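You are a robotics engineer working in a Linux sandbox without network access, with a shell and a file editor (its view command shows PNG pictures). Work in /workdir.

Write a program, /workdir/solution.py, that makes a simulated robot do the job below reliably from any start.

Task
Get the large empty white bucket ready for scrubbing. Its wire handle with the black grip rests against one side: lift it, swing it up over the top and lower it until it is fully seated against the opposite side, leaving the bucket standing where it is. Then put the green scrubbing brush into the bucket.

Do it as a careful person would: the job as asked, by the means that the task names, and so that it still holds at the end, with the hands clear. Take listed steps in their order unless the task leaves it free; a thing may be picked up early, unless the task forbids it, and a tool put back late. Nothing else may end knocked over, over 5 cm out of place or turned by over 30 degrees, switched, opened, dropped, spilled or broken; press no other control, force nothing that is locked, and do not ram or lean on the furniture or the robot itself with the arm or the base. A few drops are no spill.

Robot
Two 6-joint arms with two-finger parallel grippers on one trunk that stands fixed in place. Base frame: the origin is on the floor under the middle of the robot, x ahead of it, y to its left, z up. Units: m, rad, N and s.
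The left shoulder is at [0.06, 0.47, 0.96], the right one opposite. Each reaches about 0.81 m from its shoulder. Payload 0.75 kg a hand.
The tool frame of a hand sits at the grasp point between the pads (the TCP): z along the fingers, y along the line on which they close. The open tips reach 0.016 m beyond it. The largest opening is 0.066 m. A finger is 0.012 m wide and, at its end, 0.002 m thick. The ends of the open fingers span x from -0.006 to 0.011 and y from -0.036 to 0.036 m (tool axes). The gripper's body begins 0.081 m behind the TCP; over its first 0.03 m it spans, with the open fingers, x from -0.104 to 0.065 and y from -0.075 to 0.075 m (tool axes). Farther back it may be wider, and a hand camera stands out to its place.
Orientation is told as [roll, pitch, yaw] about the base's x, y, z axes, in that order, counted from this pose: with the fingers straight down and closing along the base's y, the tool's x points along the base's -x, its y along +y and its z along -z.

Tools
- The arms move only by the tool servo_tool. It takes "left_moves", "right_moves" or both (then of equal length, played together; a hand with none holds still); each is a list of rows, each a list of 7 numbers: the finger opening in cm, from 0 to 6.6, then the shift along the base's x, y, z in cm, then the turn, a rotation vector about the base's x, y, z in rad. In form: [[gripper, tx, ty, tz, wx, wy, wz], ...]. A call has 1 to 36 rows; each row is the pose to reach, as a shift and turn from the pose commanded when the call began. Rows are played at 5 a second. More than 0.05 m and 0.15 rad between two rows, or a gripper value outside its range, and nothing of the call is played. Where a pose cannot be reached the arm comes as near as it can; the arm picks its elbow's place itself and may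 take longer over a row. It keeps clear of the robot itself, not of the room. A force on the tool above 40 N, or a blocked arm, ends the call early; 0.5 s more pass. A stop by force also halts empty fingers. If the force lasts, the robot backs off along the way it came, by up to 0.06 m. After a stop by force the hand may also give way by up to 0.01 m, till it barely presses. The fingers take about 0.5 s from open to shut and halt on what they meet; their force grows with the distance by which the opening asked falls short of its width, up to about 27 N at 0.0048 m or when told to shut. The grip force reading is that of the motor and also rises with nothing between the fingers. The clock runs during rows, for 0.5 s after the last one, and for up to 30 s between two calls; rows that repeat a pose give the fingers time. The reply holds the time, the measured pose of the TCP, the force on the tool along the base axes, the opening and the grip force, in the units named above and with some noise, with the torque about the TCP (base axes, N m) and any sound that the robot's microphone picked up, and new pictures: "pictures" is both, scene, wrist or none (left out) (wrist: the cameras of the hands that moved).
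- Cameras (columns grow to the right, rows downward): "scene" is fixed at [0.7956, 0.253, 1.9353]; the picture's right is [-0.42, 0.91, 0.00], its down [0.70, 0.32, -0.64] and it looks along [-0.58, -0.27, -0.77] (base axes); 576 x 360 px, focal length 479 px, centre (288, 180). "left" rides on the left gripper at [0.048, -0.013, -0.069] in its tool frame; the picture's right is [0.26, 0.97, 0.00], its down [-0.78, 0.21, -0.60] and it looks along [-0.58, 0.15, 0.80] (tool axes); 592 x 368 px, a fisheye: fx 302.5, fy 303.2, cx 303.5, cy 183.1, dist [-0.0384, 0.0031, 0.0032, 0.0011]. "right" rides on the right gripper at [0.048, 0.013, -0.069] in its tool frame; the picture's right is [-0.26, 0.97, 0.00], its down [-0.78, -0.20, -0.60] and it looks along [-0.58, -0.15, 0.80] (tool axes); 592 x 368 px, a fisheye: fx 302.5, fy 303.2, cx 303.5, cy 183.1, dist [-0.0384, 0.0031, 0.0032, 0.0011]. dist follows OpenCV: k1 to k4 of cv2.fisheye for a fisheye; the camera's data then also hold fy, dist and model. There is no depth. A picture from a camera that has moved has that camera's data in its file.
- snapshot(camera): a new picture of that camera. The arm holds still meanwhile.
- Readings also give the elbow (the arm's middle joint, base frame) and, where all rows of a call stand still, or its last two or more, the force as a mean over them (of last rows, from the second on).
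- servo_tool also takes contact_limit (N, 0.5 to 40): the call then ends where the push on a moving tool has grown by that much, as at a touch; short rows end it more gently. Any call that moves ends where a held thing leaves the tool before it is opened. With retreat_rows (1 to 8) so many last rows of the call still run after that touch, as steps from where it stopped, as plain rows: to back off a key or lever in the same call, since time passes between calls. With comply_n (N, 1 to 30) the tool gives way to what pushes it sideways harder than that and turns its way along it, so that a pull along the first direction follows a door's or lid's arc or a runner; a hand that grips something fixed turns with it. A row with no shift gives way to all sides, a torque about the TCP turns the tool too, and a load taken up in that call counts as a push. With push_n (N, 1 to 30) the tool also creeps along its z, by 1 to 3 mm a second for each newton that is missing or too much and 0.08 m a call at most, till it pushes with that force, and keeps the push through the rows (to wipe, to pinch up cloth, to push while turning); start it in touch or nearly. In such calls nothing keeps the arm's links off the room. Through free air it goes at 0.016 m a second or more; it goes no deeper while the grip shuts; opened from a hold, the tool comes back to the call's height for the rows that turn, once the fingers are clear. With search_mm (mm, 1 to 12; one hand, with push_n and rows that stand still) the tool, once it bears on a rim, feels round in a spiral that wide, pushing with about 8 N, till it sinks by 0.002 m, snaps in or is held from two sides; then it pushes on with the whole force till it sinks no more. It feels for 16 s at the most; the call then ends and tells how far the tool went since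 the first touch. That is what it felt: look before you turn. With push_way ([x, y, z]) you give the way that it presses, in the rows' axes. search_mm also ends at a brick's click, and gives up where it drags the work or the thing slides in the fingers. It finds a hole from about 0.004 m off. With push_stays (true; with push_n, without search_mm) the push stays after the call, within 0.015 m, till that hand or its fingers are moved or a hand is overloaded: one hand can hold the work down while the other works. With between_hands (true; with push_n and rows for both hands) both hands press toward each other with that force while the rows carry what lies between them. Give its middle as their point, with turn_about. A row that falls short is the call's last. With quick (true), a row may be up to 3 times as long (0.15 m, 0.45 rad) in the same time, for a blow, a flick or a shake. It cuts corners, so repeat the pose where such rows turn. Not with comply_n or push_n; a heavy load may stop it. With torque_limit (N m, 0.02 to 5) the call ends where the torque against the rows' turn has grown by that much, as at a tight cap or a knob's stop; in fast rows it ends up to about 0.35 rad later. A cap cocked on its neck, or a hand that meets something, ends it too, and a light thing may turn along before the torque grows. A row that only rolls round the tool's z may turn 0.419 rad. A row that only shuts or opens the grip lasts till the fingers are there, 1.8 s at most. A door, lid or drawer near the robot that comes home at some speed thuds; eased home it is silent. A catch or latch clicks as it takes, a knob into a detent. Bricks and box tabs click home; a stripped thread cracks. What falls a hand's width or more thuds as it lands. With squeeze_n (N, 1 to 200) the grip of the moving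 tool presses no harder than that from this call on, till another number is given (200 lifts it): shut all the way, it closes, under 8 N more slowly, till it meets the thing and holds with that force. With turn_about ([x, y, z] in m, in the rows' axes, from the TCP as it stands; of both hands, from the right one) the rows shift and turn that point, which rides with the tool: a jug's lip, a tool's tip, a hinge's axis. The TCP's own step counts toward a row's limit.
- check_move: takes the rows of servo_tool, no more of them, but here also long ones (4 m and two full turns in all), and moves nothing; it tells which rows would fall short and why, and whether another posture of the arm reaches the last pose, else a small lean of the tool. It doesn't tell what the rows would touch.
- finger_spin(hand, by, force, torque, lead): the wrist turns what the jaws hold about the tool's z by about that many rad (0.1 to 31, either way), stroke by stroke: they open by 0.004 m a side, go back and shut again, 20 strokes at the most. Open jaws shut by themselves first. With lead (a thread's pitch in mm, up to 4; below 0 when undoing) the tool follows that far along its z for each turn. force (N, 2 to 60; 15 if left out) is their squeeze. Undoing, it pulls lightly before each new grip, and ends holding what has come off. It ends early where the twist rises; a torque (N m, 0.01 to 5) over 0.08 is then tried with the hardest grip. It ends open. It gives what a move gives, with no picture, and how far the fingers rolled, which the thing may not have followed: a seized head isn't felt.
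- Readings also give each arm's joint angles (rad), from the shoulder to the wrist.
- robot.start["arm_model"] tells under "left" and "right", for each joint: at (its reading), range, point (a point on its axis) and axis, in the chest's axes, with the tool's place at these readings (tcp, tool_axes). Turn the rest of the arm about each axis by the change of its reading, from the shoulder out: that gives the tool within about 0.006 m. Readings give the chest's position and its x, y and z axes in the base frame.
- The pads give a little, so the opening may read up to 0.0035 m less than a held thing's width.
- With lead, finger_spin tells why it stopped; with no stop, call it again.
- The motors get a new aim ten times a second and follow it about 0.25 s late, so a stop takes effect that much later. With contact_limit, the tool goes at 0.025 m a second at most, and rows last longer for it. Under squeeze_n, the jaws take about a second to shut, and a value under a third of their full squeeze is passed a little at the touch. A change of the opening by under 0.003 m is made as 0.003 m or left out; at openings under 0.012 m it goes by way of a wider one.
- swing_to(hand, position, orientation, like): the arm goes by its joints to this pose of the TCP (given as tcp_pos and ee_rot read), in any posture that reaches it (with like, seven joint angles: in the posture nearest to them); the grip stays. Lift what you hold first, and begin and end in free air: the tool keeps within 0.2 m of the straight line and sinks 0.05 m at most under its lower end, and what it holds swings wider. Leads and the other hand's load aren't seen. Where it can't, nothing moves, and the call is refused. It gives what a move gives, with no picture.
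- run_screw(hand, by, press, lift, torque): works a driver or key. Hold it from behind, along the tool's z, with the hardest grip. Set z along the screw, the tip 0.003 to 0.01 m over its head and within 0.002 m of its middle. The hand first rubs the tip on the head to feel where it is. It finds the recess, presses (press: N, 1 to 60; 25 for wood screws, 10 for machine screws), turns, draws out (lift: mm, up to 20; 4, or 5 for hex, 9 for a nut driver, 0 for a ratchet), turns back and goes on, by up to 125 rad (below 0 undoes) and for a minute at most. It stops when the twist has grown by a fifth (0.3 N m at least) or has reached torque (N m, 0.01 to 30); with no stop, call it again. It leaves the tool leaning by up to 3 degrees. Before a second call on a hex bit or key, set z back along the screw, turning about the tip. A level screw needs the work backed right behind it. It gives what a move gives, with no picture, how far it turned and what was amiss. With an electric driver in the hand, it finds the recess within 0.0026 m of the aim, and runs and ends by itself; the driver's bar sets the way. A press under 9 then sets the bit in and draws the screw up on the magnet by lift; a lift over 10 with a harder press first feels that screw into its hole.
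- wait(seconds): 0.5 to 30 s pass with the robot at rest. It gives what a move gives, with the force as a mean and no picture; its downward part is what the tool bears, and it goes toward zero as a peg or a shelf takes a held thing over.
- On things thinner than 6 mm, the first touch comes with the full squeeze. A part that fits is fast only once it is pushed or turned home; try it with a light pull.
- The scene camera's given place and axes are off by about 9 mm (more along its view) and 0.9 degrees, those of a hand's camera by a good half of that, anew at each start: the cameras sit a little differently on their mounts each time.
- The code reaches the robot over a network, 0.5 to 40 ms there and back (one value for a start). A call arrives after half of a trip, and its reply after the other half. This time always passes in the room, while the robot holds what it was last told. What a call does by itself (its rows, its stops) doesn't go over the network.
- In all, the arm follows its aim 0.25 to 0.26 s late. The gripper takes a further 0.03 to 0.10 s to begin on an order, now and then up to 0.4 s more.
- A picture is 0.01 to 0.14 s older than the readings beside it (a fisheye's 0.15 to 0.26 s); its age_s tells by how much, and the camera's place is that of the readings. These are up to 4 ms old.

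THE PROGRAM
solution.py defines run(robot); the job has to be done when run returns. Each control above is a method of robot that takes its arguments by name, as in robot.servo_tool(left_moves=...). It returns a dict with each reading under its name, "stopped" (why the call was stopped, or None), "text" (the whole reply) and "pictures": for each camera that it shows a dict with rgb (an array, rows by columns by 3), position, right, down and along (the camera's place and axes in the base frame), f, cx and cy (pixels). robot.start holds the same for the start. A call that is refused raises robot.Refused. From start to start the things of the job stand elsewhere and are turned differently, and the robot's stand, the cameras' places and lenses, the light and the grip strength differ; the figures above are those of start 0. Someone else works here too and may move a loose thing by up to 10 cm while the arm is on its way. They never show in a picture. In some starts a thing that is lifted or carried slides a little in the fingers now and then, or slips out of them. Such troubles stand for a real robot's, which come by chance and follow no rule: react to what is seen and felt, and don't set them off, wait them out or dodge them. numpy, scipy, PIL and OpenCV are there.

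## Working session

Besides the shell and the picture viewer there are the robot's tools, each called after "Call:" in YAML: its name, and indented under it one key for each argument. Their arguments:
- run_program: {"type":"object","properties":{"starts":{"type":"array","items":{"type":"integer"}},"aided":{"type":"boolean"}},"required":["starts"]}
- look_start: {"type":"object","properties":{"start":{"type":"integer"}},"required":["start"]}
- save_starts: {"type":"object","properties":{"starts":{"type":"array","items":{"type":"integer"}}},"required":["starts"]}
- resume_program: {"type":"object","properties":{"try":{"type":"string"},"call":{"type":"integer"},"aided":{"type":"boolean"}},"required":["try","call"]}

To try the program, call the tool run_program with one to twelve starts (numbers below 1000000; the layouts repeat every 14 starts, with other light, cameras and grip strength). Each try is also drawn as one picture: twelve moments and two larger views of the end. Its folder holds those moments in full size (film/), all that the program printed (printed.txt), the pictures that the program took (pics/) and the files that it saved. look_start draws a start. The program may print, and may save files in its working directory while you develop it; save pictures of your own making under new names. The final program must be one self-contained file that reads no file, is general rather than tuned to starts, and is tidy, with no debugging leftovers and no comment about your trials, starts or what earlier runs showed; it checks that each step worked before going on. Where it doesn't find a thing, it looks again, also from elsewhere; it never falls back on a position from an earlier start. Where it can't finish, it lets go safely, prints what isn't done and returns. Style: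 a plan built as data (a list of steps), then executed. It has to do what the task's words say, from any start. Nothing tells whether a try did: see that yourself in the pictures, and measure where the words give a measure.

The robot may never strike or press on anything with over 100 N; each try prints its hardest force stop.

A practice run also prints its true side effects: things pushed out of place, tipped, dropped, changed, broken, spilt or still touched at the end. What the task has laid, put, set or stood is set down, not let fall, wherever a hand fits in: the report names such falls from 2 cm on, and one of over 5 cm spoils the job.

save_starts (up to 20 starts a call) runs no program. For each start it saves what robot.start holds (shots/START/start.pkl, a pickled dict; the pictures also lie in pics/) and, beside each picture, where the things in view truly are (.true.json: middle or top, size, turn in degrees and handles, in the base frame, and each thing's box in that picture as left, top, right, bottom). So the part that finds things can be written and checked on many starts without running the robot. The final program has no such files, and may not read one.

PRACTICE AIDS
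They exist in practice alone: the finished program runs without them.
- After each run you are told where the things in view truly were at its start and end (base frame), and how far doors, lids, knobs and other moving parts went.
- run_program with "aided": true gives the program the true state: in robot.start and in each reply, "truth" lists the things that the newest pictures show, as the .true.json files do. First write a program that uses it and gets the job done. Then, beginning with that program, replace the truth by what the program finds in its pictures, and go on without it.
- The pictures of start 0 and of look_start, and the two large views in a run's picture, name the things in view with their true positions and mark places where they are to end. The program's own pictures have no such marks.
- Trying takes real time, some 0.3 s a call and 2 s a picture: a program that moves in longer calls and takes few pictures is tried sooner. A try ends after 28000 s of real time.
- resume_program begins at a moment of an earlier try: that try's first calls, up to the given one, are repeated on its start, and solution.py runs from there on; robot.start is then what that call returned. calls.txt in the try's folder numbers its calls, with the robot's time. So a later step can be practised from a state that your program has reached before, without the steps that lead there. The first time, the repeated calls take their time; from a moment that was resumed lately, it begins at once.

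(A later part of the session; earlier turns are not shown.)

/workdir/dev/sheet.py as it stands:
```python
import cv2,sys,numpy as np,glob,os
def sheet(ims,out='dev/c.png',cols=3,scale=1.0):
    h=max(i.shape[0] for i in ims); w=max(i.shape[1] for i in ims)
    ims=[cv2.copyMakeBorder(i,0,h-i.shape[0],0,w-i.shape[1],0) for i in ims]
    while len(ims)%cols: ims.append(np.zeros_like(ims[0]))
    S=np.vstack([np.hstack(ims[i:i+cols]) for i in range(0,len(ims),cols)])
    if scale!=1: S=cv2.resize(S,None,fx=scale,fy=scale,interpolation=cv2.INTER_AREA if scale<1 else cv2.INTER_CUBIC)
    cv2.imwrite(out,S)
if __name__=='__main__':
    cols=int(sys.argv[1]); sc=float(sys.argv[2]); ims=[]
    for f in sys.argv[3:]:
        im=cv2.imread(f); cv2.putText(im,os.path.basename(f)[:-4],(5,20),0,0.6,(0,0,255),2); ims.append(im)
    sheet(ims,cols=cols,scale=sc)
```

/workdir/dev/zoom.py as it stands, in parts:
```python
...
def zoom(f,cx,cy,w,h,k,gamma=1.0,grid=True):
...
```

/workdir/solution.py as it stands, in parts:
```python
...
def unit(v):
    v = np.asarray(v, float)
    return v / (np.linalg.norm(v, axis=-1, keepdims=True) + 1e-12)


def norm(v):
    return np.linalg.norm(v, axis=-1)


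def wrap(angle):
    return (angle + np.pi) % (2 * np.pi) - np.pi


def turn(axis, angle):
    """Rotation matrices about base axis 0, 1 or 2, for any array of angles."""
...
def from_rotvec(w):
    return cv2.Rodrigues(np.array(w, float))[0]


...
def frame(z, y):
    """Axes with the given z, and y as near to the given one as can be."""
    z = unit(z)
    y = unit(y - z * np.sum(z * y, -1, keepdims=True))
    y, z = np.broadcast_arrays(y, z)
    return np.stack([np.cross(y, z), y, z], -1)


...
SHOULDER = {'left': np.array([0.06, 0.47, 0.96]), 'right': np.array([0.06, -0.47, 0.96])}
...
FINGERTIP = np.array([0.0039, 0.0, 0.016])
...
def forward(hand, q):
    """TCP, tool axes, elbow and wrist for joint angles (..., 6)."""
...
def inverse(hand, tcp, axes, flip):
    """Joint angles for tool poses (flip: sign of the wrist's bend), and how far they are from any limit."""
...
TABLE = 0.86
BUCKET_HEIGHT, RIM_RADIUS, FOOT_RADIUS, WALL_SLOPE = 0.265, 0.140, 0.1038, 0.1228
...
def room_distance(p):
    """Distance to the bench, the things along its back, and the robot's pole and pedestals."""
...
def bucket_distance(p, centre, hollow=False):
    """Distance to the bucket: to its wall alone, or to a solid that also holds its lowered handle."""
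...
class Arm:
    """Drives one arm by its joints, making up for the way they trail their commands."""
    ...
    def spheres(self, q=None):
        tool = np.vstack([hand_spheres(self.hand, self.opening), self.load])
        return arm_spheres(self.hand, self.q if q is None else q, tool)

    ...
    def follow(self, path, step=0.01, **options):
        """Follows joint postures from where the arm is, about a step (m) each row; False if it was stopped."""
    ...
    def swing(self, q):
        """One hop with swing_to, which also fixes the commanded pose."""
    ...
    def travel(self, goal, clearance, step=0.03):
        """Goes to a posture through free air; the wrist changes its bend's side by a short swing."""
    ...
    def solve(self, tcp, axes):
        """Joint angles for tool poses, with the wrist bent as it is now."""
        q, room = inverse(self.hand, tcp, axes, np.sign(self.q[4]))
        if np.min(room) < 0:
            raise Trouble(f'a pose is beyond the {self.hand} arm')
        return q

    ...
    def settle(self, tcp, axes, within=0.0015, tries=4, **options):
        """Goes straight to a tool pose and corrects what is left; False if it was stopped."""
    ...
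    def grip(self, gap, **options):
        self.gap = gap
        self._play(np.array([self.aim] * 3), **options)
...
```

```bash
cd /workdir; cat > src/c_vision.py <<'EOF'


# ----------------------------------------------------------------------------
# Cameras and the fitting of outlines
# ----------------------------------------------------------------------------
class Lens:
    """Maps between camera axes and pixels, for a pinhole or a fisheye."""

    def __init__(self, picture):
        self.focal = np.array([picture['f'], picture.get('fy', picture['f'])])
        self.centre = np.array([picture['cx'], picture['cy']])
        self.dist = picture['dist'] if picture.get('model') == 'fisheye' else None

    def _warp(self, angle):
        return angle * np.polyval([*self.dist[::-1], 1], angle * angle)

    def pixels(self, p):
        if self.dist is None:
            return p[..., :2] / np.maximum(p[..., 2:], 1e-6) * self.focal + self.centre
        r = norm(p[..., :2]) + 1e-12
        return p[..., :2] * (self._warp(np.arctan2(r, p[..., 2])) / r)[..., None] * self.focal + self.centre

    def rays(self, pixels):
        m = (pixels - self.centre) / self.focal
        r = norm(m)[..., None]
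        angle = np.arctan(r) if self.dist is None else r.copy()
        for _ in range(0 if self.dist is None else 8):
            angle -= self._warp(angle) - r
        return np.concatenate([unit(m) * np.sin(angle), np.cos(angle)], -1)


def sample(image, pixels):
    flat = pixels.reshape(-1, 2).astype(np.float32)
    grid = np.vstack([flat, np.zeros((-len(flat) % 1024, 2), np.float32)]).reshape(-1, 1024, 2)
    values = cv2.remap(image, grid, None, cv2.INTER_LINEAR, borderMode=cv2.BORDER_REPLICATE)
    return values.reshape(-1, *image.shape[2:])[:len(flat)].reshape(pixels.shape[:-1] + image.shape[2:])


def even_tones(rgb):
    """Smoothed picture in which an edge in the shade counts about as much as one in the light."""
    return cv2.GaussianBlur(np.sqrt(rgb.astype(np.float32) + 8) / 5, (0, 0), 0.7)


def edges_across(image, pixels, normals, reach, polarity):
    """Offsets and strengths of the best edges along each normal (polarity 1: brighter ahead, 0: either way)."""
    s = np.arange(-reach - 1, reach + 1.01, 0.5)
    line = pixels[:, None] + s[:, None] * normals[:, None]
    sideways = (normals[:, ::-1] * [-1, 1])[:, None]
    values = sum(sample(image, line + k * sideways) for k in (-2, -0.7, 0.7, 2)) / 4
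    step = values[:, 2:] - values[:, :-2]
    step = np.where(polarity[:, None] * step.mean(-1) < 0, 0, np.sqrt((step * step).mean(-1)))
    a, b, c = step[:, :-2], step[:, 1:-1], step[:, 2:]
    peaks = np.where((b >= a) & (b > c), b, 0)
    offsets = s[2:-2] + 0.5 * np.clip(0.5 * (a - c) / np.minimum(a - 2 * b + c, -1e-9), -1, 1)
    best = np.argsort(-peaks, 1)[:, :7]
    peaks = np.take_along_axis(peaks, best, 1)
    return np.take_along_axis(offsets, best, 1), np.clip((peaks - 0.006) / (peaks + 0.025), 0, 1)


@dataclass
class Fit:
    x: np.ndarray
    information: np.ndarray
    quality: float = 0.0
    support: float = 0.0


def align(image, blind, outline, project, mean, information, reaches, start=None):
    """Finds the parameters that lay an outline on a picture's edges, given a Gaussian prior.

    outline(x) gives points, tangents, polarities and weights; project(x, points) gives pixels.
    """
    rng = np.random.default_rng(0)
    x, size = np.array(mean if start is None else start), len(mean)
    for reach in reaches:
        points, tangents, polarity, weight = outline(x)
        pixels = project(x, points)
        seen = sample(blind, pixels) < 0.5
        if seen.sum() < 12:
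            return Fit(mean, information)
        points, tangents, polarity, weight, pixels = (v[seen] for v in (points, tangents, polarity, weight, pixels))
        normals = unit(project(x, points + tangents * 1e-4) - pixels)[:, ::-1] * [1, -1]
        offsets, strength = edges_across(image, pixels, normals, reach, polarity)
        strength *= sample(blind, pixels[:, None] + offsets[..., None] * normals[:, None]) < 0.5
        slope = np.stack([((project(x + e * 1e-5, points) - pixels) * normals).sum(1) * 1e5 for e in np.eye(size)], 1)
        pull = information @ (mean - x)

        def judge(steps, sigma):
            match = strength * np.exp(-0.5 * (((steps @ slope.T)[..., None] - offsets) / sigma) ** 2)
            away = x + steps - mean
            return match.max(-1) @ weight - 0.5 * ((away @ information) * away).sum(1), match

        sigma, steps = max(0.8, reach / 14), np.zeros((1, size))
        if reach > 3:
            chance = weight * strength.max(1) + 1e-9
            i = rng.choice(len(points), (25 * reach, 6), p=chance / chance.sum())
            chosen = offsets[i, (strength[i] ** 2 * rng.random(strength[i].shape)).argmax(-1)]
            a = slope[i] / 2
            guesses = np.linalg.solve(np.swapaxes(a, 1, 2) @ a + information,
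                                      ((a * chosen[..., None] / 2).sum(1) + pull)[..., None])[..., 0]
            steps = np.vstack([steps, guesses[np.argsort(-judge(guesses, 2 * sigma)[0])[:24]]])
        for s in sigma * np.array([2.5, 2, 1.5, 1.2, 1, 1, 1]):
            match = judge(steps, s)[1]
            w = match.max(-1) * weight / s ** 2
            hessian = (slope.T * w[:, None]) @ slope + information
            target = offsets[np.arange(len(points)), match.argmax(-1)]
            steps = np.linalg.solve(hessian, ((w * target) @ slope + pull)[..., None])[..., 0]
        score, match = judge(steps, sigma)
        best = score.argmax()
        x = x + steps[best]
    return Fit(x, hessian[best], match[best].max(-1) @ weight / weight.sum(), score[best])


# ----------------------------------------------------------------------------
# The hand cameras, placed by the fingertips that they see
# ----------------------------------------------------------------------------
def finger_edges(side, gap):
    """Front and rear corner of a fingertip, and the directions of the edges that run back from them."""
    return (np.array([0.0088, side * (gap / 2 + 0.0022), 0.016]), np.array([-0.001, side * gap / 2, 0.016]),
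            np.array([0.207, side * 0.418, -1]), np.array([-0.36, side * 0.1, -1]))


def finger_outline(gap):
    points, tangents = [], []
    for side in (-1, 1):
        front, rear, front_way, rear_way = finger_edges(side, gap)
        points += [front + np.linspace(0.002, 0.022, 12)[:, None] * front_way,
                   rear + np.linspace(0.002, 0.008, 8)[:, None] * X,
                   rear + np.linspace(0.003, 0.035, 12)[:, None] * rear_way]
        tangents += [np.tile(side * front_way, (12, 1)), np.tile(side * X, (8, 1)), np.tile(-side * rear_way, (12, 1))]
    return np.vstack(points), np.vstack(tangents), np.ones(64), np.ones(64)


def nominal_mount(hand):
    side = np.sign(SHOULDER[hand][1])
    axes = frame([-0.577, 0.153 * side, 0.802], np.cross([-0.577, 0.153 * side, 0.802], [0.256 * side, 0.967, 0]))
    return np.array([0.048, -0.013 * side, -0.069]), axes


def shifted(pose, change):
    return pose[0] + change[:3], from_rotvec(change[3:]) @ pose[1]


def find_mount(hand, picture, gap):
    """Position and axes of a hand's camera in the tool frame."""
    lens, mount = Lens(picture), nominal_mount(hand)
    information = np.diag([0, 0, 0, 1, 1, 1]) / 0.005 ** 2
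    information[:3, :3] = mount[1] @ np.diag(np.array([0.0032, 0.0032, 0.008]) ** -2) @ mount[1].T

    def project(x, points):
        position, axes = shifted(mount, x)
        return lens.pixels((points - position) @ axes)

    fit = align(even_tones(picture['rgb']), np.zeros(picture['rgb'].shape[:2], np.float32),
                lambda x: finger_outline(gap), project, np.zeros(6), information, (36, 16, 6, 3))
    return shifted(mount, fit.x), fit.quality


def blind_spots(lens, shape, mount=None, gap=None):
    """1 at the picture's border and, for a hand's camera, where the fingers are in the way."""
    blind = np.zeros(shape, np.uint8)
    if mount is not None:
        back = np.linspace(0, 0.075, 10)[:, None]
        for side in (-1, 1):
            front, rear, front_way, rear_way = finger_edges(side, gap)
            edge = np.vstack([front + back[::-1] * front_way, rear + back * rear_way])
            edge = lens.pixels((edge - mount[0]) @ mount[1])
            far = shape[1] / 2 + side * 600
            corners = np.vstack([edge, [[edge[-1, 0], 600], [far, 600], [far, edge[0, 1]]]])
            cv2.fillPoly(blind, [corners.round().astype(np.int32)], 1)
        blind[norm(np.indices(shape)[::-1].transpose(1, 2, 0) - lens.centre) > 300] = 1
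        blind = cv2.dilate(blind, np.ones((9, 9), np.uint8))
    blind[:2] = blind[-2:] = blind[:, :2] = blind[:, -2:] = 1
    return blind.astype(np.float32)
EOF
cat > src/d_bucket.py <<'EOF'


# ----------------------------------------------------------------------------
# The bucket, in its own frame: origin under its middle, x toward the side
# where the grip rests at first, y along the handle's hinge
# ----------------------------------------------------------------------------
HINGE_HEIGHT, WIRE_RADIUS, GRIP_HALF_LENGTH, GRIP_THICKNESS = 0.245, 0.147, 0.042, 0.0102
RIM_BAND, SPOUT_DEPTH, SPOUT_WIDTH = 0.2576, 0.0103, 0.448
RESTING, SEATED = -0.052, np.pi + 0.052


def handle_axes(angle):
    """Directions from the hinge to the grip, and in which the grip moves as the handle's angle grows."""
    c, s = np.cos(angle), np.sin(angle)
    return np.stack([c, 0 * c, s], -1), np.stack([-s, 0 * c, c], -1)


def behind_wall(points, eye, inset=0.002):
    way = eye - points
    steps = np.minimum(np.geomspace(0.004, 0.32, 28), norm(way)[:, None])
    p = points[:, None] + unit(way)[:, None] * steps[..., None]
    z = p[..., 2]
    radius = np.where(z > RIM_BAND, RIM_RADIUS, FOOT_RADIUS + WALL_SLOPE * z)
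    return ((norm(p[..., :2]) < radius - inset) & (z > 0) & (z < BUCKET_HEIGHT - inset)).any(1)


def body_outline(eye):
    """Parts of the body's outline seen from an eye point: points, tangents and weight of each."""
    azimuth = np.linspace(-np.pi, np.pi, 120, endpoint=False) + 0.01
    out = turn(2, azimuth)[..., 0]

    def spout(a):
        return SPOUT_DEPTH * np.clip(1 - abs(wrap(a - np.pi)) / SPOUT_WIDTH, 0, 1) ** 1.24

    around = np.cross(Z, out) + out * ((spout(azimuth + 0.01) - spout(azimuth - 0.01)) / 0.02 / RIM_RADIUS)[:, None]
    near = out @ eye > RIM_RADIUS
    top = out * (spout(azimuth) + RIM_RADIUS - 0.0032 * (near & (eye[2] > BUCKET_HEIGHT)))[:, None] + BUCKET_HEIGHT * Z
    band = out * (spout(azimuth) + RIM_RADIUS)[:, None] + RIM_BAND * Z
    foot = out[::3] * FOOT_RADIUS
    top_seen, foot_seen = ~behind_wall(top, eye), ~behind_wall(foot, eye, 0.001)
    parts = [(top[top_seen], around[top_seen], 1.0), (band[near], around[near], 0.6),
             (foot[foot_seen], np.cross(Z, out[::3])[foot_seen], 0.7)]
    spread = np.arccos(np.clip((FOOT_RADIUS + WALL_SLOPE * eye[2]) / norm(eye[:2]), -1, 1))
    for side in (-1, 1) if spread > 0.2 else ():
        out = turn(2, np.arctan2(eye[1], eye[0]) + side * spread)[:, 0]
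        way = out * WALL_SLOPE + Z
        parts.append((out * FOOT_RADIUS + np.linspace(0.015, 0.2, 14)[:, None] * way, np.tile(way, (14, 1)), 1.0))
    return parts


def handle_outline(eye):
    """Parts of the outline of the handle at angle 0, about its hinge."""
    middle = X * (WIRE_RADIUS - 0.001)
    across = unit(np.cross(eye - middle, Y))
    toward = np.cross(Y, across)
    along, arc = np.linspace(-0.9, 0.9, 12)[:, None], np.linspace(-1, 1, 6)[:, None]
    parts = []
    for side in (-1, 1):
        flank = middle + along * GRIP_HALF_LENGTH * Y + side * (GRIP_THICKNESS - 0.0016 * along ** 2) * across
        parts.append((flank, np.tile(Y, (12, 1)), 1.5))
        end = middle + side * GRIP_HALF_LENGTH * Y
        bulge = -toward * np.sign((eye - end) @ Y * side) * np.sign((eye - end) @ toward)
        parts.append((end + 0.0086 * (np.sin(arc) * across + np.cos(arc) * bulge),
                      np.cos(arc) * across - np.sin(arc) * bulge, 1.5))
        azimuth = side * np.linspace(0.42, 1.4, 20)
        wire = turn(2, azimuth)[..., 0] * (WIRE_RADIUS - 0.0007 * np.sin(2 * azimuth) ** 2)[:, None]
        way = np.cross(Z, unit(wire))
        parts += [(wire + k * unit(np.cross(way, eye - wire)), way, 0.5) for k in (-0.0017, 0.0017)]
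    return parts


def bucket_outline(eye, angle, with_handle=True):
    """Outline for align; a fourth coordinate of 1 marks points that are given about the handle's hinge."""
    parts = [(np.c_[p, np.zeros(len(p))], t, w) for p, t, w in body_outline(eye)]
    raised = turn(1, -angle)
    for p, t, w in handle_outline((eye - HINGE_HEIGHT * Z) @ raised) if with_handle else ():
        seen = ~behind_wall(p @ raised.T + HINGE_HEIGHT * Z, eye, 0)
        parts.append((np.c_[p, np.ones(len(p))][seen], t[seen], w))
    tangents = np.vstack([t for _, t, _ in parts])
    return (np.vstack([p for p, _, _ in parts]), np.c_[tangents, np.zeros(len(tangents))], np.zeros(len(tangents)),
            np.concatenate([np.full(len(p), w) for p, _, w in parts]))


def posed(points, angle):
    """Points of bucket_outline in the bucket's frame."""
    return np.where(points[:, 3:] > 0, points[:, :3] @ turn(1, angle) + HINGE_HEIGHT * Z, points[:, :3])


# ----------------------------------------------------------------------------
# What is known: one Gaussian over the errors of the joints and the scene
# camera, the bucket's place and turn, and the handle's angle
# ----------------------------------------------------------------------------
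ERRORS = {'left': np.arange(0, 6), 'right': np.arange(6, 12), 'scene': np.arange(12, 18)}
BUCKET, HANDLE = np.arange(18, 21), 21
JOINT_ERROR = np.array([0.012, 0.02, 0.02, 0.03, 0.03, 0.03])


class View:
    """A picture, and its camera's pose as a function of that camera's errors."""

    def __init__(self, picture, arm=None, mount=None):
        self.rgb, self.lens = picture['rgb'], Lens(picture)
        self.name = arm.hand if arm else 'scene'
        self.q, self.mount = arm and arm.q, mount
        self.given = np.array(picture['position']), frame(picture['along'], picture['down'])
        self.tones = even_tones(self.rgb)
        self.blind = blind_spots(self.lens, self.rgb.shape[:2], mount, arm and arm.opening)

    def pose(self, errors):
        if self.name == 'scene':
            return shifted(self.given, errors)
        tcp, axes = forward(self.name, self.q + errors)[:2]
        return tcp + axes @ self.mount[0], axes @ self.mount[1]

    def pixels(self, errors, points):
        position, axes = self.pose(errors)
        return self.lens.pixels((points - position) @ axes)


class Belief:
    def __init__(self):
        self.mean = np.zeros(22)
        self.mean[HANDLE] = RESTING
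        self.cov = np.diag(np.r_[JOINT_ERROR, JOINT_ERROR, [0.007] * 3, [0.01] * 3, 0.03, 0.03, 0.2, 0.005] ** 2)
        self.last_q = {}

    @property
    def centre(self):
        return self.mean[BUCKET[:2]]

    def to_world(self, points, axes=np.eye(3)):
        """Carries points and axes from the bucket's frame to the base frame."""
        heading = turn(2, self.mean[BUCKET[2]])
        return points @ heading.T + np.r_[self.centre, TABLE], heading @ axes

    def loosen(self, index, sigma):
        self.cov[index, index] += np.square(sigma)

    def reset(self, index, mean, sigma):
        self.mean[index] = mean
        self.cov[index] = self.cov[:, index] = 0
        self.loosen(index, sigma)

    def note(self, view):
        """Lets the joints' errors drift with the way that the arm has come since its last picture."""
        if view.name != 'scene':
            way = norm(view.q - self.last_q.get(view.name, view.q))
            self.last_q[view.name] = view.q
            self.loosen(ERRORS[view.name], JOINT_ERROR * min(0.06 + 0.25 * way, 0.4))

    def fit_bucket(self, view, reaches=(24, 12, 6, 3), with_handle=True, start=None):
        index = np.r_[ERRORS[view.name], BUCKET, HANDLE]

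        def outline(x):
            eye = (view.pose(x[:6])[0] - [x[6], x[7], TABLE]) @ turn(2, x[8])
            return bucket_outline(eye, x[9], with_handle)

        def project(x, points):
            return view.pixels(x[:6], posed(points, x[9]) @ turn(2, x[8]).T + [x[6], x[7], TABLE])

        fit = align(view.tones, view.blind, outline, project, self.mean[index],
                    np.linalg.inv(self.cov[np.ix_(index, index)]), reaches, start)
        fit.pixels = project(fit.x, outline(fit.x)[0])
        return fit

    def accept(self, view, fit):
        index = np.r_[ERRORS[view.name], BUCKET, HANDLE]
        before = self.cov[np.ix_(index, index)]
        prior = np.linalg.inv(before)
        after = np.linalg.inv(prior + (fit.information - prior) / 6)
        gain = self.cov[:, index] @ prior
        self.mean += gain @ (fit.x - self.mean[index])
        self.cov += gain @ (after - before) @ gain.T
EOF
cat > dev/util.py <<'EOF'

import pickle
np.set_printoptions(suppress=True,linewidth=200,precision=3)
def truth(r,name):
    t=r['truth']; t=t['things'] if isinstance(t,dict) else t
    t=[x for x in t if x['name']==name]
    return t[0] if t else None
def dots(im,uv,col=(255,0,0),k=1,r=1):
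    for u in uv:
        if abs(u).max()<3000: cv2.circle(im,(int((u[0]+.5)*k*8-4),int((u[1]+.5)*k*8-4)),int(r*8),col,-1,cv2.LINE_AA,3)
EOF
cat > dev/e5.py <<'EOF'
def run(robot):
    b=truth(robot.start,'bucket'); B=Belief(); B.reset(BUCKET,[*b['centre'][:2],np.radians(b['yaw']-90)],[.002,.002,.01])
    h,s,phi,g0,g1=CFG
    A=Arm(robot,h); A.swing(A.q); mount,q=find_mount(h,robot.start['pictures'][h],0.066); print('cal',q); log=[]
    def cl(q):
        c,r=A.spheres(q); return (np.minimum(room_distance(c),bucket_distance(c,B.centre))-r)[...,1:].min(-1)
    def tool(psi,rad,back=0.,lift=0.):
        e,n=handle_axes(psi); a=Y*s; g=g0+(g1-g0)*np.clip((psi-.3)/2.5,0,1)
        z=-(np.sin(g)*a+np.cos(g)*e); R=frame(z,n)
        if R[:,0]@e>0: R=frame(z,-n)
        tip=0.245*Z+rad*(np.cos(phi)*e+np.sin(phi)*a)+n*lift
        return B.to_world(tip-R@(FINGERTIP+back*Z),R)
    def look(tag):
        A.reading=robot.wait(seconds=.5); r=robot.snapshot(camera=h); v=View(r['pictures'][h],A,mount); B.note(v)
        hd,bk=truth(r,'bucket handle'),truth(r,'bucket'); B.reset(HANDLE,np.radians(90-hd['now']),.01); B.loosen(BUCKET,[.001,.001,.005])
        f=B.fit_bucket(v); 
        if f.quality>.3: B.accept(v,f)
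        log.append((tag,v,copy.deepcopy(B),hd,bk,A.reading)); 
        im=v.rgb.copy(); dots(im,f.pixels,r=.7); cv2.putText(im,tag,(5,20),0,.6,(0,255,0),2); cv2.imwrite('fit%02d.jpg'%len(log),im[...,::-1])
        p,R=forward(h,A.q+B.mean[ERRORS[h]])[:2]; gap=A.opening
        tips=(np.array([p+R@[xx,y*gap/2,.016] for y in (1,-1) for xx in(-.001,.0088)])-[*B.centre,TABLE]); tips=tips[np.argsort(tips[:,2])]
        print('%-8s q %.2f'%(tag,f.quality),'dq',(B.mean[ERRORS[h]]*1000).round(),'low r',(norm(tips[:2,:2])*1000).round(1),'z',(tips[[0,2],2]*1000).round(1),'| psi %.2f'%np.radians(90-hd['now']),bk['centre'],bk['yaw'],bk['tilt'],'est',B.mean[BUCKET[:2]])
    def go(*poses):
        Q=[A.solve(*p)-B.mean[ERRORS[h]] for p in poses]
        if not A.follow(Q): print(A.reading['text'])
        A.settle(*forward(h,Q[-1])[:2])
    q,room=inverse(h,*tool(-.052,.143,back=.09,lift=.04),1); print(q,room)
    A.travel(q,cl); look('far')
    go(tool(-.052,.143,back=.03,lift=.02)); look('near')
    go(tool(-.052,.143,back=.01,lift=.02)); look('nearer')
    go(tool(-.052,.143,lift=.02)); look('at')
    for psi in (.05,.15,.25,.35,.5):
        go(tool(psi,.143,lift=.035)); look('psi%.2f'%psi)
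    go(tool(.7,.135,lift=.035)); look('psi.7')
    go(tool(.7,.135,lift=0)); look('lowered')
    A.grip(.02); look('closed')
    for psi in (1.,1.3,1.6,1.9,2.2,2.5):
        go(tool(psi-.15,.132),tool(psi,.132)); look('psi%.2f'%psi)
    A.grip(.066); look('opened')
    go(tool(2.7,.138,lift=-.035)); look('2.7')
    go(tool(2.75,.143,lift=-.035)); look('2.75')
    for psi in (2.85,3.,3.1,3.25):
        go(tool(psi,.143,lift=-.035)); look('psi%.2f'%psi)
    go(tool(3.2,.143,lift=-.02,back=.06)); look('out')
    pickle.dump([(t,vars(v)|{'lens':vars(v.lens),'tones':0},vars(b),hd,bk,{k:x for k,x in r.items() if k!='pictures'}) for t,v,b,hd,bk,r in log],open('log.pkl','wb'))
EOF
(cat src/[a-d]_*.py dev/util.py dev/e5.py; echo "CFG='right',1,.7,.7,.7") > solution.py
```

```text
(no output)
```

Call:
run_program:
  starts: [3]
  aided: true

```text
start 3: the program ran to its end; ended at 103 s after 124 calls; force stops 0; side effects: none; picture: runs/015_start3/film.png
truly, at the start (base frame, m): bucket handle middle [0.364, 0.019, 1.098], turned to 93.0 degrees (shut 93.0, open -93.0); scrubbing brush middle [0.387, 0.36, 0.902], turned -54.0 degrees; bucket middle [0.444, -0.087, 0.992], turned -143.0 degrees; wooden spoon middle [0.56, 0.58, 0.868], turned 88.0 degrees
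truly, at the end (base frame, m): bucket handle middle [0.523, -0.197, 1.098], turned to -93.0 degrees (shut 93.0, open -93.0); scrubbing brush middle [0.387, 0.36, 0.902], turned -54.0 degrees; bucket middle [0.443, -0.091, 0.992], turned -143.0 degrees; wooden spoon middle [0.56, 0.58, 0.868], turned 88.0 degrees
truly, parts that move: bucket handle turns from 93 (shut) to -93 (open) degrees: 93 at the start, -93 to 93 on the way, -93 at the end
 0.992] -143.0 0 est [ 0.442 -0.086]
psi.7    q 0.60 dq [ -8.  -2. -10.  22.  22.   0.] low r [116.4 114.1] z [310.  360.6] | psi 0.70 [0.444, -0.088, 0.992] -143.0 0 est [ 0.441 -0.088]
lowered  q 0.62 dq [-9. -2. -7. 19. 15.  1.] low r [131.7 130.6] z [283.  333.8] | psi 0.42 [0.444, -0.088, 0.992] -143.0 0 est [ 0.441 -0.088]
closed   q 0.59 dq [-9. -2. -7. 19. 18.  4.] low r [124.3 122.3] z [302.4 317.5] | psi 0.62 [0.444, -0.088, 0.992] -142.0 0 est [ 0.443 -0.086]
psi1.00  q 0.56 dq [-7. -2. -8. 19. 23. -0.] low r [109.9 105.8] z [323.4 334.1] | psi 0.92 [0.444, -0.088, 0.992] -142.0 0 est [ 0.443 -0.086]
psi1.30  q 0.65 dq [-8. -4. -4. 19. 19.  3.] low r [94.8 89.5] z [335.7 341.8] | psi 1.20 [0.444, -0.088, 0.992] -142.0 0 est [ 0.444 -0.087]
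psi1.60  q 0.56 dq [-10.  -3.  -9.  18.  28.  10.] low r [89.1 87.8] z [342.7 349. ] | psi 1.54 [0.444, -0.088, 0.992] -142.0 0 est [ 0.443 -0.086]
psi1.90  q 0.63 dq [-10.   1.  -4.  17.  20.  14.] low r [94.4 88.7] z [332.  338.5] | psi 1.98 [0.444, -0.088, 0.992] -142.0 0 est [ 0.442 -0.088]
psi2.20  q 0.65 dq [-10.  -2.   1.  18.  17.   9.] low r [113.  109.3] z [317.6 329.1] | psi 2.28 [0.444, -0.088, 0.992] -142.0 0 est [ 0.443 -0.087]
psi2.50  q 0.60 dq [-9. -1.  3. 18. 16.  5.] low r [121.2 119.6] z [294.5 310.3] | psi 2.58 [0.443, -0.089, 0.992] -142.0 0 est [ 0.443 -0.088]
opened   q 0.59 dq [-9. -1.  3. 19. 15.  8.] low r [130.9 129.8] z [276.3 329. ] | psi 2.77 [0.443, -0.089, 0.992] -142.0 0 est [ 0.442 -0.087]
2.7      q 0.55 dq [-9. -2.  4. 21. 12.  8.] low r [128.  127.1] z [290.2 349.6] | psi 2.66 [0.443, -0.09, 0.992] -143.0 0 est [ 0.442 -0.089]
2.75     q 0.56 dq [-8. -2.  5. 18. 12. 10.] low r [136.  135.1] z [287.5 348.2] | psi 2.71 [0.443, -0.091, 0.992] -143.0 0 est [ 0.441 -0.089]
psi2.85  q 0.54 dq [-8. -1.  5. 17. 14.  6.] low r [138.6 138.1] z [277.3 340.1] | psi 2.82 [0.443, -0.091, 0.992] -143.0 0 est [ 0.441 -0.09 ]
psi3.00  q 0.57 dq [-8. -1.  4. 18. 14.  5.] low r [141.6 141.6] z [261.8 326.8] | psi 2.96 [0.443, -0.091, 0.992] -143.0 0 est [ 0.441 -0.09 ]
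psi3.10  q 0.59 dq [-8. -0.  4. 17. 15.  5.] low r [143.8 143.7] z [247.3 312.8] | psi 3.10 [0.443, -0.091, 0.992] -143.0 0 est [ 0.441 -0.09 ]
psi3.25  q 0.53 dq [-7. -4.  5. 17. 14.  8.] low r [143.3 143.5] z [233.3 298.6] | psi 3.19 [0.443, -0.091, 0.992] -143.0 0 est [ 0.441 -0.09 ]
out      q 0.58 dq [-7. -6.  4. 14. 13.  8.] low r [202. 202.] z [219.6 285.1] | psi 3.19 [0.443, -0.091, 0.992] -143.0 0 est [ 0.441 -0.09 ]
```

```bash
cd /workdir; head -12 runs/015_start3/printed.txt; python3 dev/sheet.py 3 1.0 runs/015_start3/fit{01,02,04,07,12,15,19,22,25}.jpg
```

```text
cal 0.8995466402752568
[ 1.68   0.51   1.281 -1.536  1.905  0.186] 0.293623666112941
far      q 0.64 dq [-14.  -3.   3.  10.   7.  12.] low r [226.4 226.7] z [240.8 306.6] | psi -0.05 [0.444, -0.087, 0.992] -143.0 0 est [ 0.443 -0.087]
near     q 0.57 dq [-11.  -3.   2.   9.   7.   8.] low r [173.5 173.4] z [226.3 292.1] | psi -0.05 [0.444, -0.087, 0.992] -143.0 0 est [ 0.443 -0.087]
nearer   q 0.50 dq [-12.  -4.   1.  10.   7.   9.] low r [151.9 151.9] z [225.4 291.3] | psi -0.05 [0.444, -0.087, 0.992] -143.0 0 est [ 0.443 -0.087]
at       q 0.49 dq [-13.  -4.  -2.  10.   3.   8.] low r [140.8 140.7] z [227.7 293.6] | psi -0.05 [0.444, -0.087, 0.992] -143.0 0 est [ 0.442 -0.087]
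psi0.05  q 0.54 dq [-11.  -7.   3.  15.   3.  13.] low r [144.3 144.2] z [250.3 316.1] | psi 0.07 [0.444, -0.087, 0.992] -143.0 0 est [ 0.443 -0.087]
psi0.15  q 0.54 dq [-10.  -7.   4.  15.  10.   8.] low r [144.3 144. ] z [264.4 329.6] | psi 0.20 [0.444, -0.087, 0.992] -143.0 0 est [ 0.445 -0.086]
psi0.25  q 0.60 dq [-10.  -8.   2.  15.  13.   5.] low r [140.9 140.5] z [276.  339.8] | psi 0.30 [0.444, -0.087, 0.992] -143.0 0 est [ 0.446 -0.085]
psi0.35  q 0.55 dq [-9. -7. -5. 21. 17.  2.] low r [136.2 135.6] z [284.  345.7] | psi 0.38 [0.444, -0.087, 0.992] -143.0 0 est [ 0.443 -0.086]
psi0.50  q 0.63 dq [-9. -6. -8. 22. 17.  4.] low r [131.3 130.1] z [297.  354.7] | psi 0.52 [0.444, -0.087, 0.992] -143.0 0 est [ 0.442 -0.086]
psi.7    q 0.60 dq [ -8.  -2. -10.  22.  22.   0.] low r [116.4 114.1] z [310.  360.6] | psi 0.70 [0.444, -0.088, 0.992] -143.0 0 est [ 0.441 -0.088]
```

View /workdir/dev/c.png

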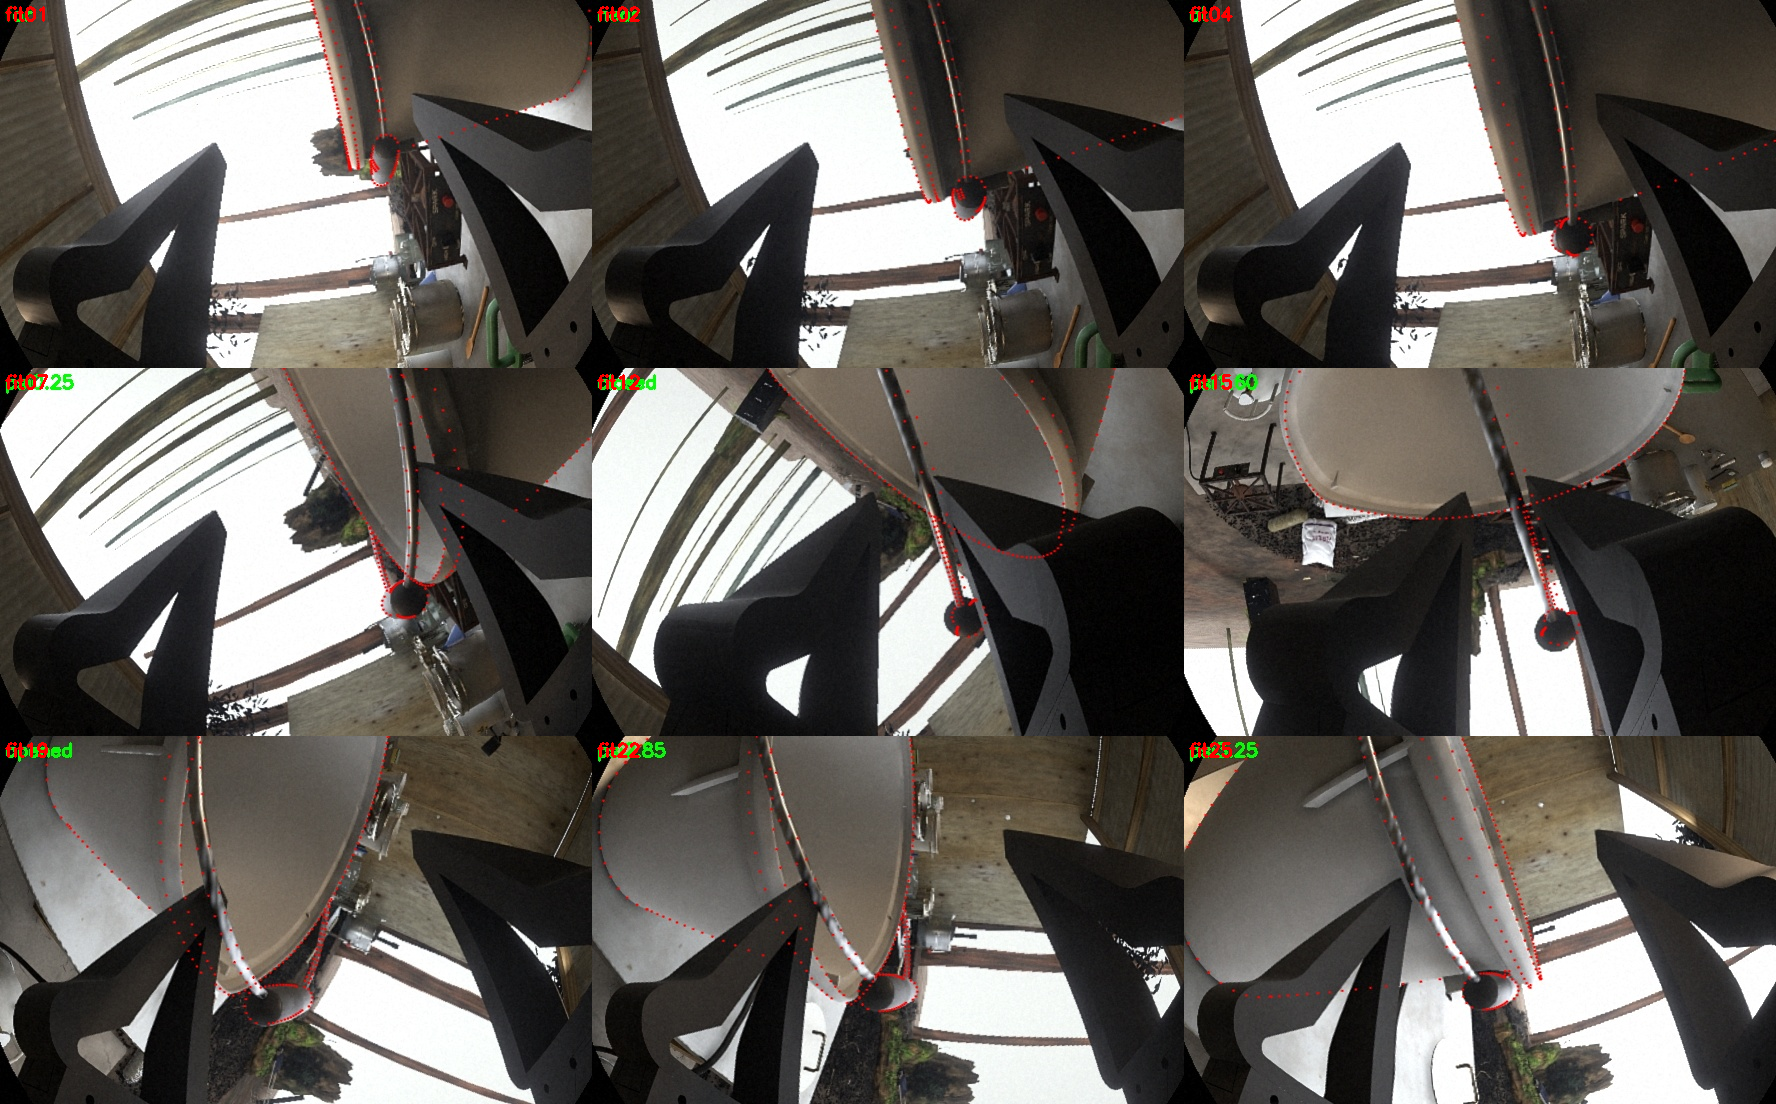

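```bash
cd /workdir; cat >> dev/util.py <<'EOF'
def dumpview(v): return vars(v)|{'lens':vars(v.lens),'tones':0}
def loadview(d):
    v=View.__new__(View); v.__dict__.update(d); v.lens=Lens.__new__(Lens); v.lens.__dict__.update(d['lens']); v.tones=even_tones(v.rgb); return v
def look_q(A,eye,target,cl,mount):
    a=unit(target-eye); best=None
    F=frame(a,np.array([.45,.89,.3]))@turn(2,np.arange(0,6.28,.1))@turn(0,-.25); R=F@mount[1].T; p=eye-R@mount[0]
    for flip in (1,-1):
        q,room=inverse(A.hand,p,R,flip); ok=(room>.1)&(cl(q)>.02)
        for x in q[ok]:
            c=abs(x-A.q).sum()+2*(flip<0)
            if best is None or c<best[0]: best=c,x
    return best and best[1]
EOF
cat > dev/e6.py <<'EOF'
def run(robot):
    b=truth(robot.start,'bucket'); br=truth(robot.start,'scrubbing brush'); c=np.array(br['centre']); yaw=np.radians(br['yaw']); h='left'
    A=Arm(robot,h); A.swing(A.q); mount,q=find_mount(h,robot.start['pictures'][h],0.066); log=[]
    def cl(q):
        p,r=A.spheres(q); return (np.minimum.reduce([room_distance(p),bucket_distance(p,np.array(b['centre'][:2])),norm(p-c)-.085])-r)[...,1:].min(-1)
    for az,el in [(0,89),(0,45),(45,35),(90,15),(90,45),(135,35),(180,15),(180,45),(225,35),(270,15),(270,45),(315,35),(0,15)]:
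        a=np.radians(az)+yaw; e=np.radians(el); eye=c+.22*np.array([np.cos(a)*np.cos(e),np.sin(a)*np.cos(e),np.sin(e)])
        q=look_q(A,eye,c,cl,mount)
        if q is None: print('no',az,el); continue
        try: A.travel(q,cl)
        except (Trouble,robot.Refused) as x: print(az,el,x,A.reading['text'][:300]); continue
        A.reading=robot.wait(seconds=.5); r=robot.snapshot(camera=h); v=View(r['pictures'][h],A,mount); log.append((az,el,dumpview(v),truth(r,'scrubbing brush')))
    pickle.dump(log,open('log.pkl','wb'))
EOF
(cat src/[a-d]_*.py dev/util.py dev/e6.py) > solution.py
```

```text
(no output)
```

Call:
run_program:
  starts: [4]
  aided: true

```text
start 4: the program ran to its end; ended at 44 s after 32 calls; force stops 0; side effects: none; picture: runs/016_start4/film.png
truly, at the start (base frame, m): bucket handle middle [0.425, 0.021, 1.098], turned to 93.0 degrees (shut 93.0, open -93.0); scrubbing brush middle [0.391, 0.277, 0.902], turned 71.0 degrees; bucket middle [0.482, -0.099, 0.992], turned -155.0 degrees
truly, at the end (base frame, m): bucket handle middle [0.425, 0.021, 1.098], turned to 93.0 degrees (shut 93.0, open -93.0); scrubbing brush middle [0.391, 0.277, 0.902], turned 71.0 degrees; bucket middle [0.482, -0.099, 0.992], turned -155.0 degrees; wooden spoon middle [0.645, 0.507, 0.868], turned 88.0 degrees
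truly, parts that move: bucket handle turns from 93 (shut) to -93 (open) degrees: 93 at the start, 93 to 93 on the way, 93 at the end; bench burner knob turns from 0 (shut) to 160 (open) degrees: 0 at the start, 0 to 0 on the way, 0 at the end; bench burner spark button slides from 0 (shut) to 6 (open) mm: -0 at the start, -0 to -0 on the way, -0 at the end
no 225 35
no 270 15
no 270 45
```

```bash
cd /workdir; cat > dev/t.py <<'EOF'
import glob,sys; sys.path.insert(0,'dev'); from sheet import sheet; from zoom import zoom
for f in sorted(glob.glob('src/[a-d]_*.py'))+['dev/util.py']: exec(open(f).read())
log=pickle.load(open('runs/016_start4/log.pkl','rb')); ims=[]
for az,el,d,t in log:
    v=loadview(d); c=v.pixels(np.zeros(6),np.array([.391,.277,.902])); im=zoom(v.rgb[...,::-1].copy(),*c,560,400,2.0,.7,False); cv2.putText(im,f'{az} {el}',(5,20),0,.6,(0,0,255),2); ims.append(im)
sheet(ims,cols=4,scale=.85)
EOF
python3 dev/t.py
```

```text
(no output)
```

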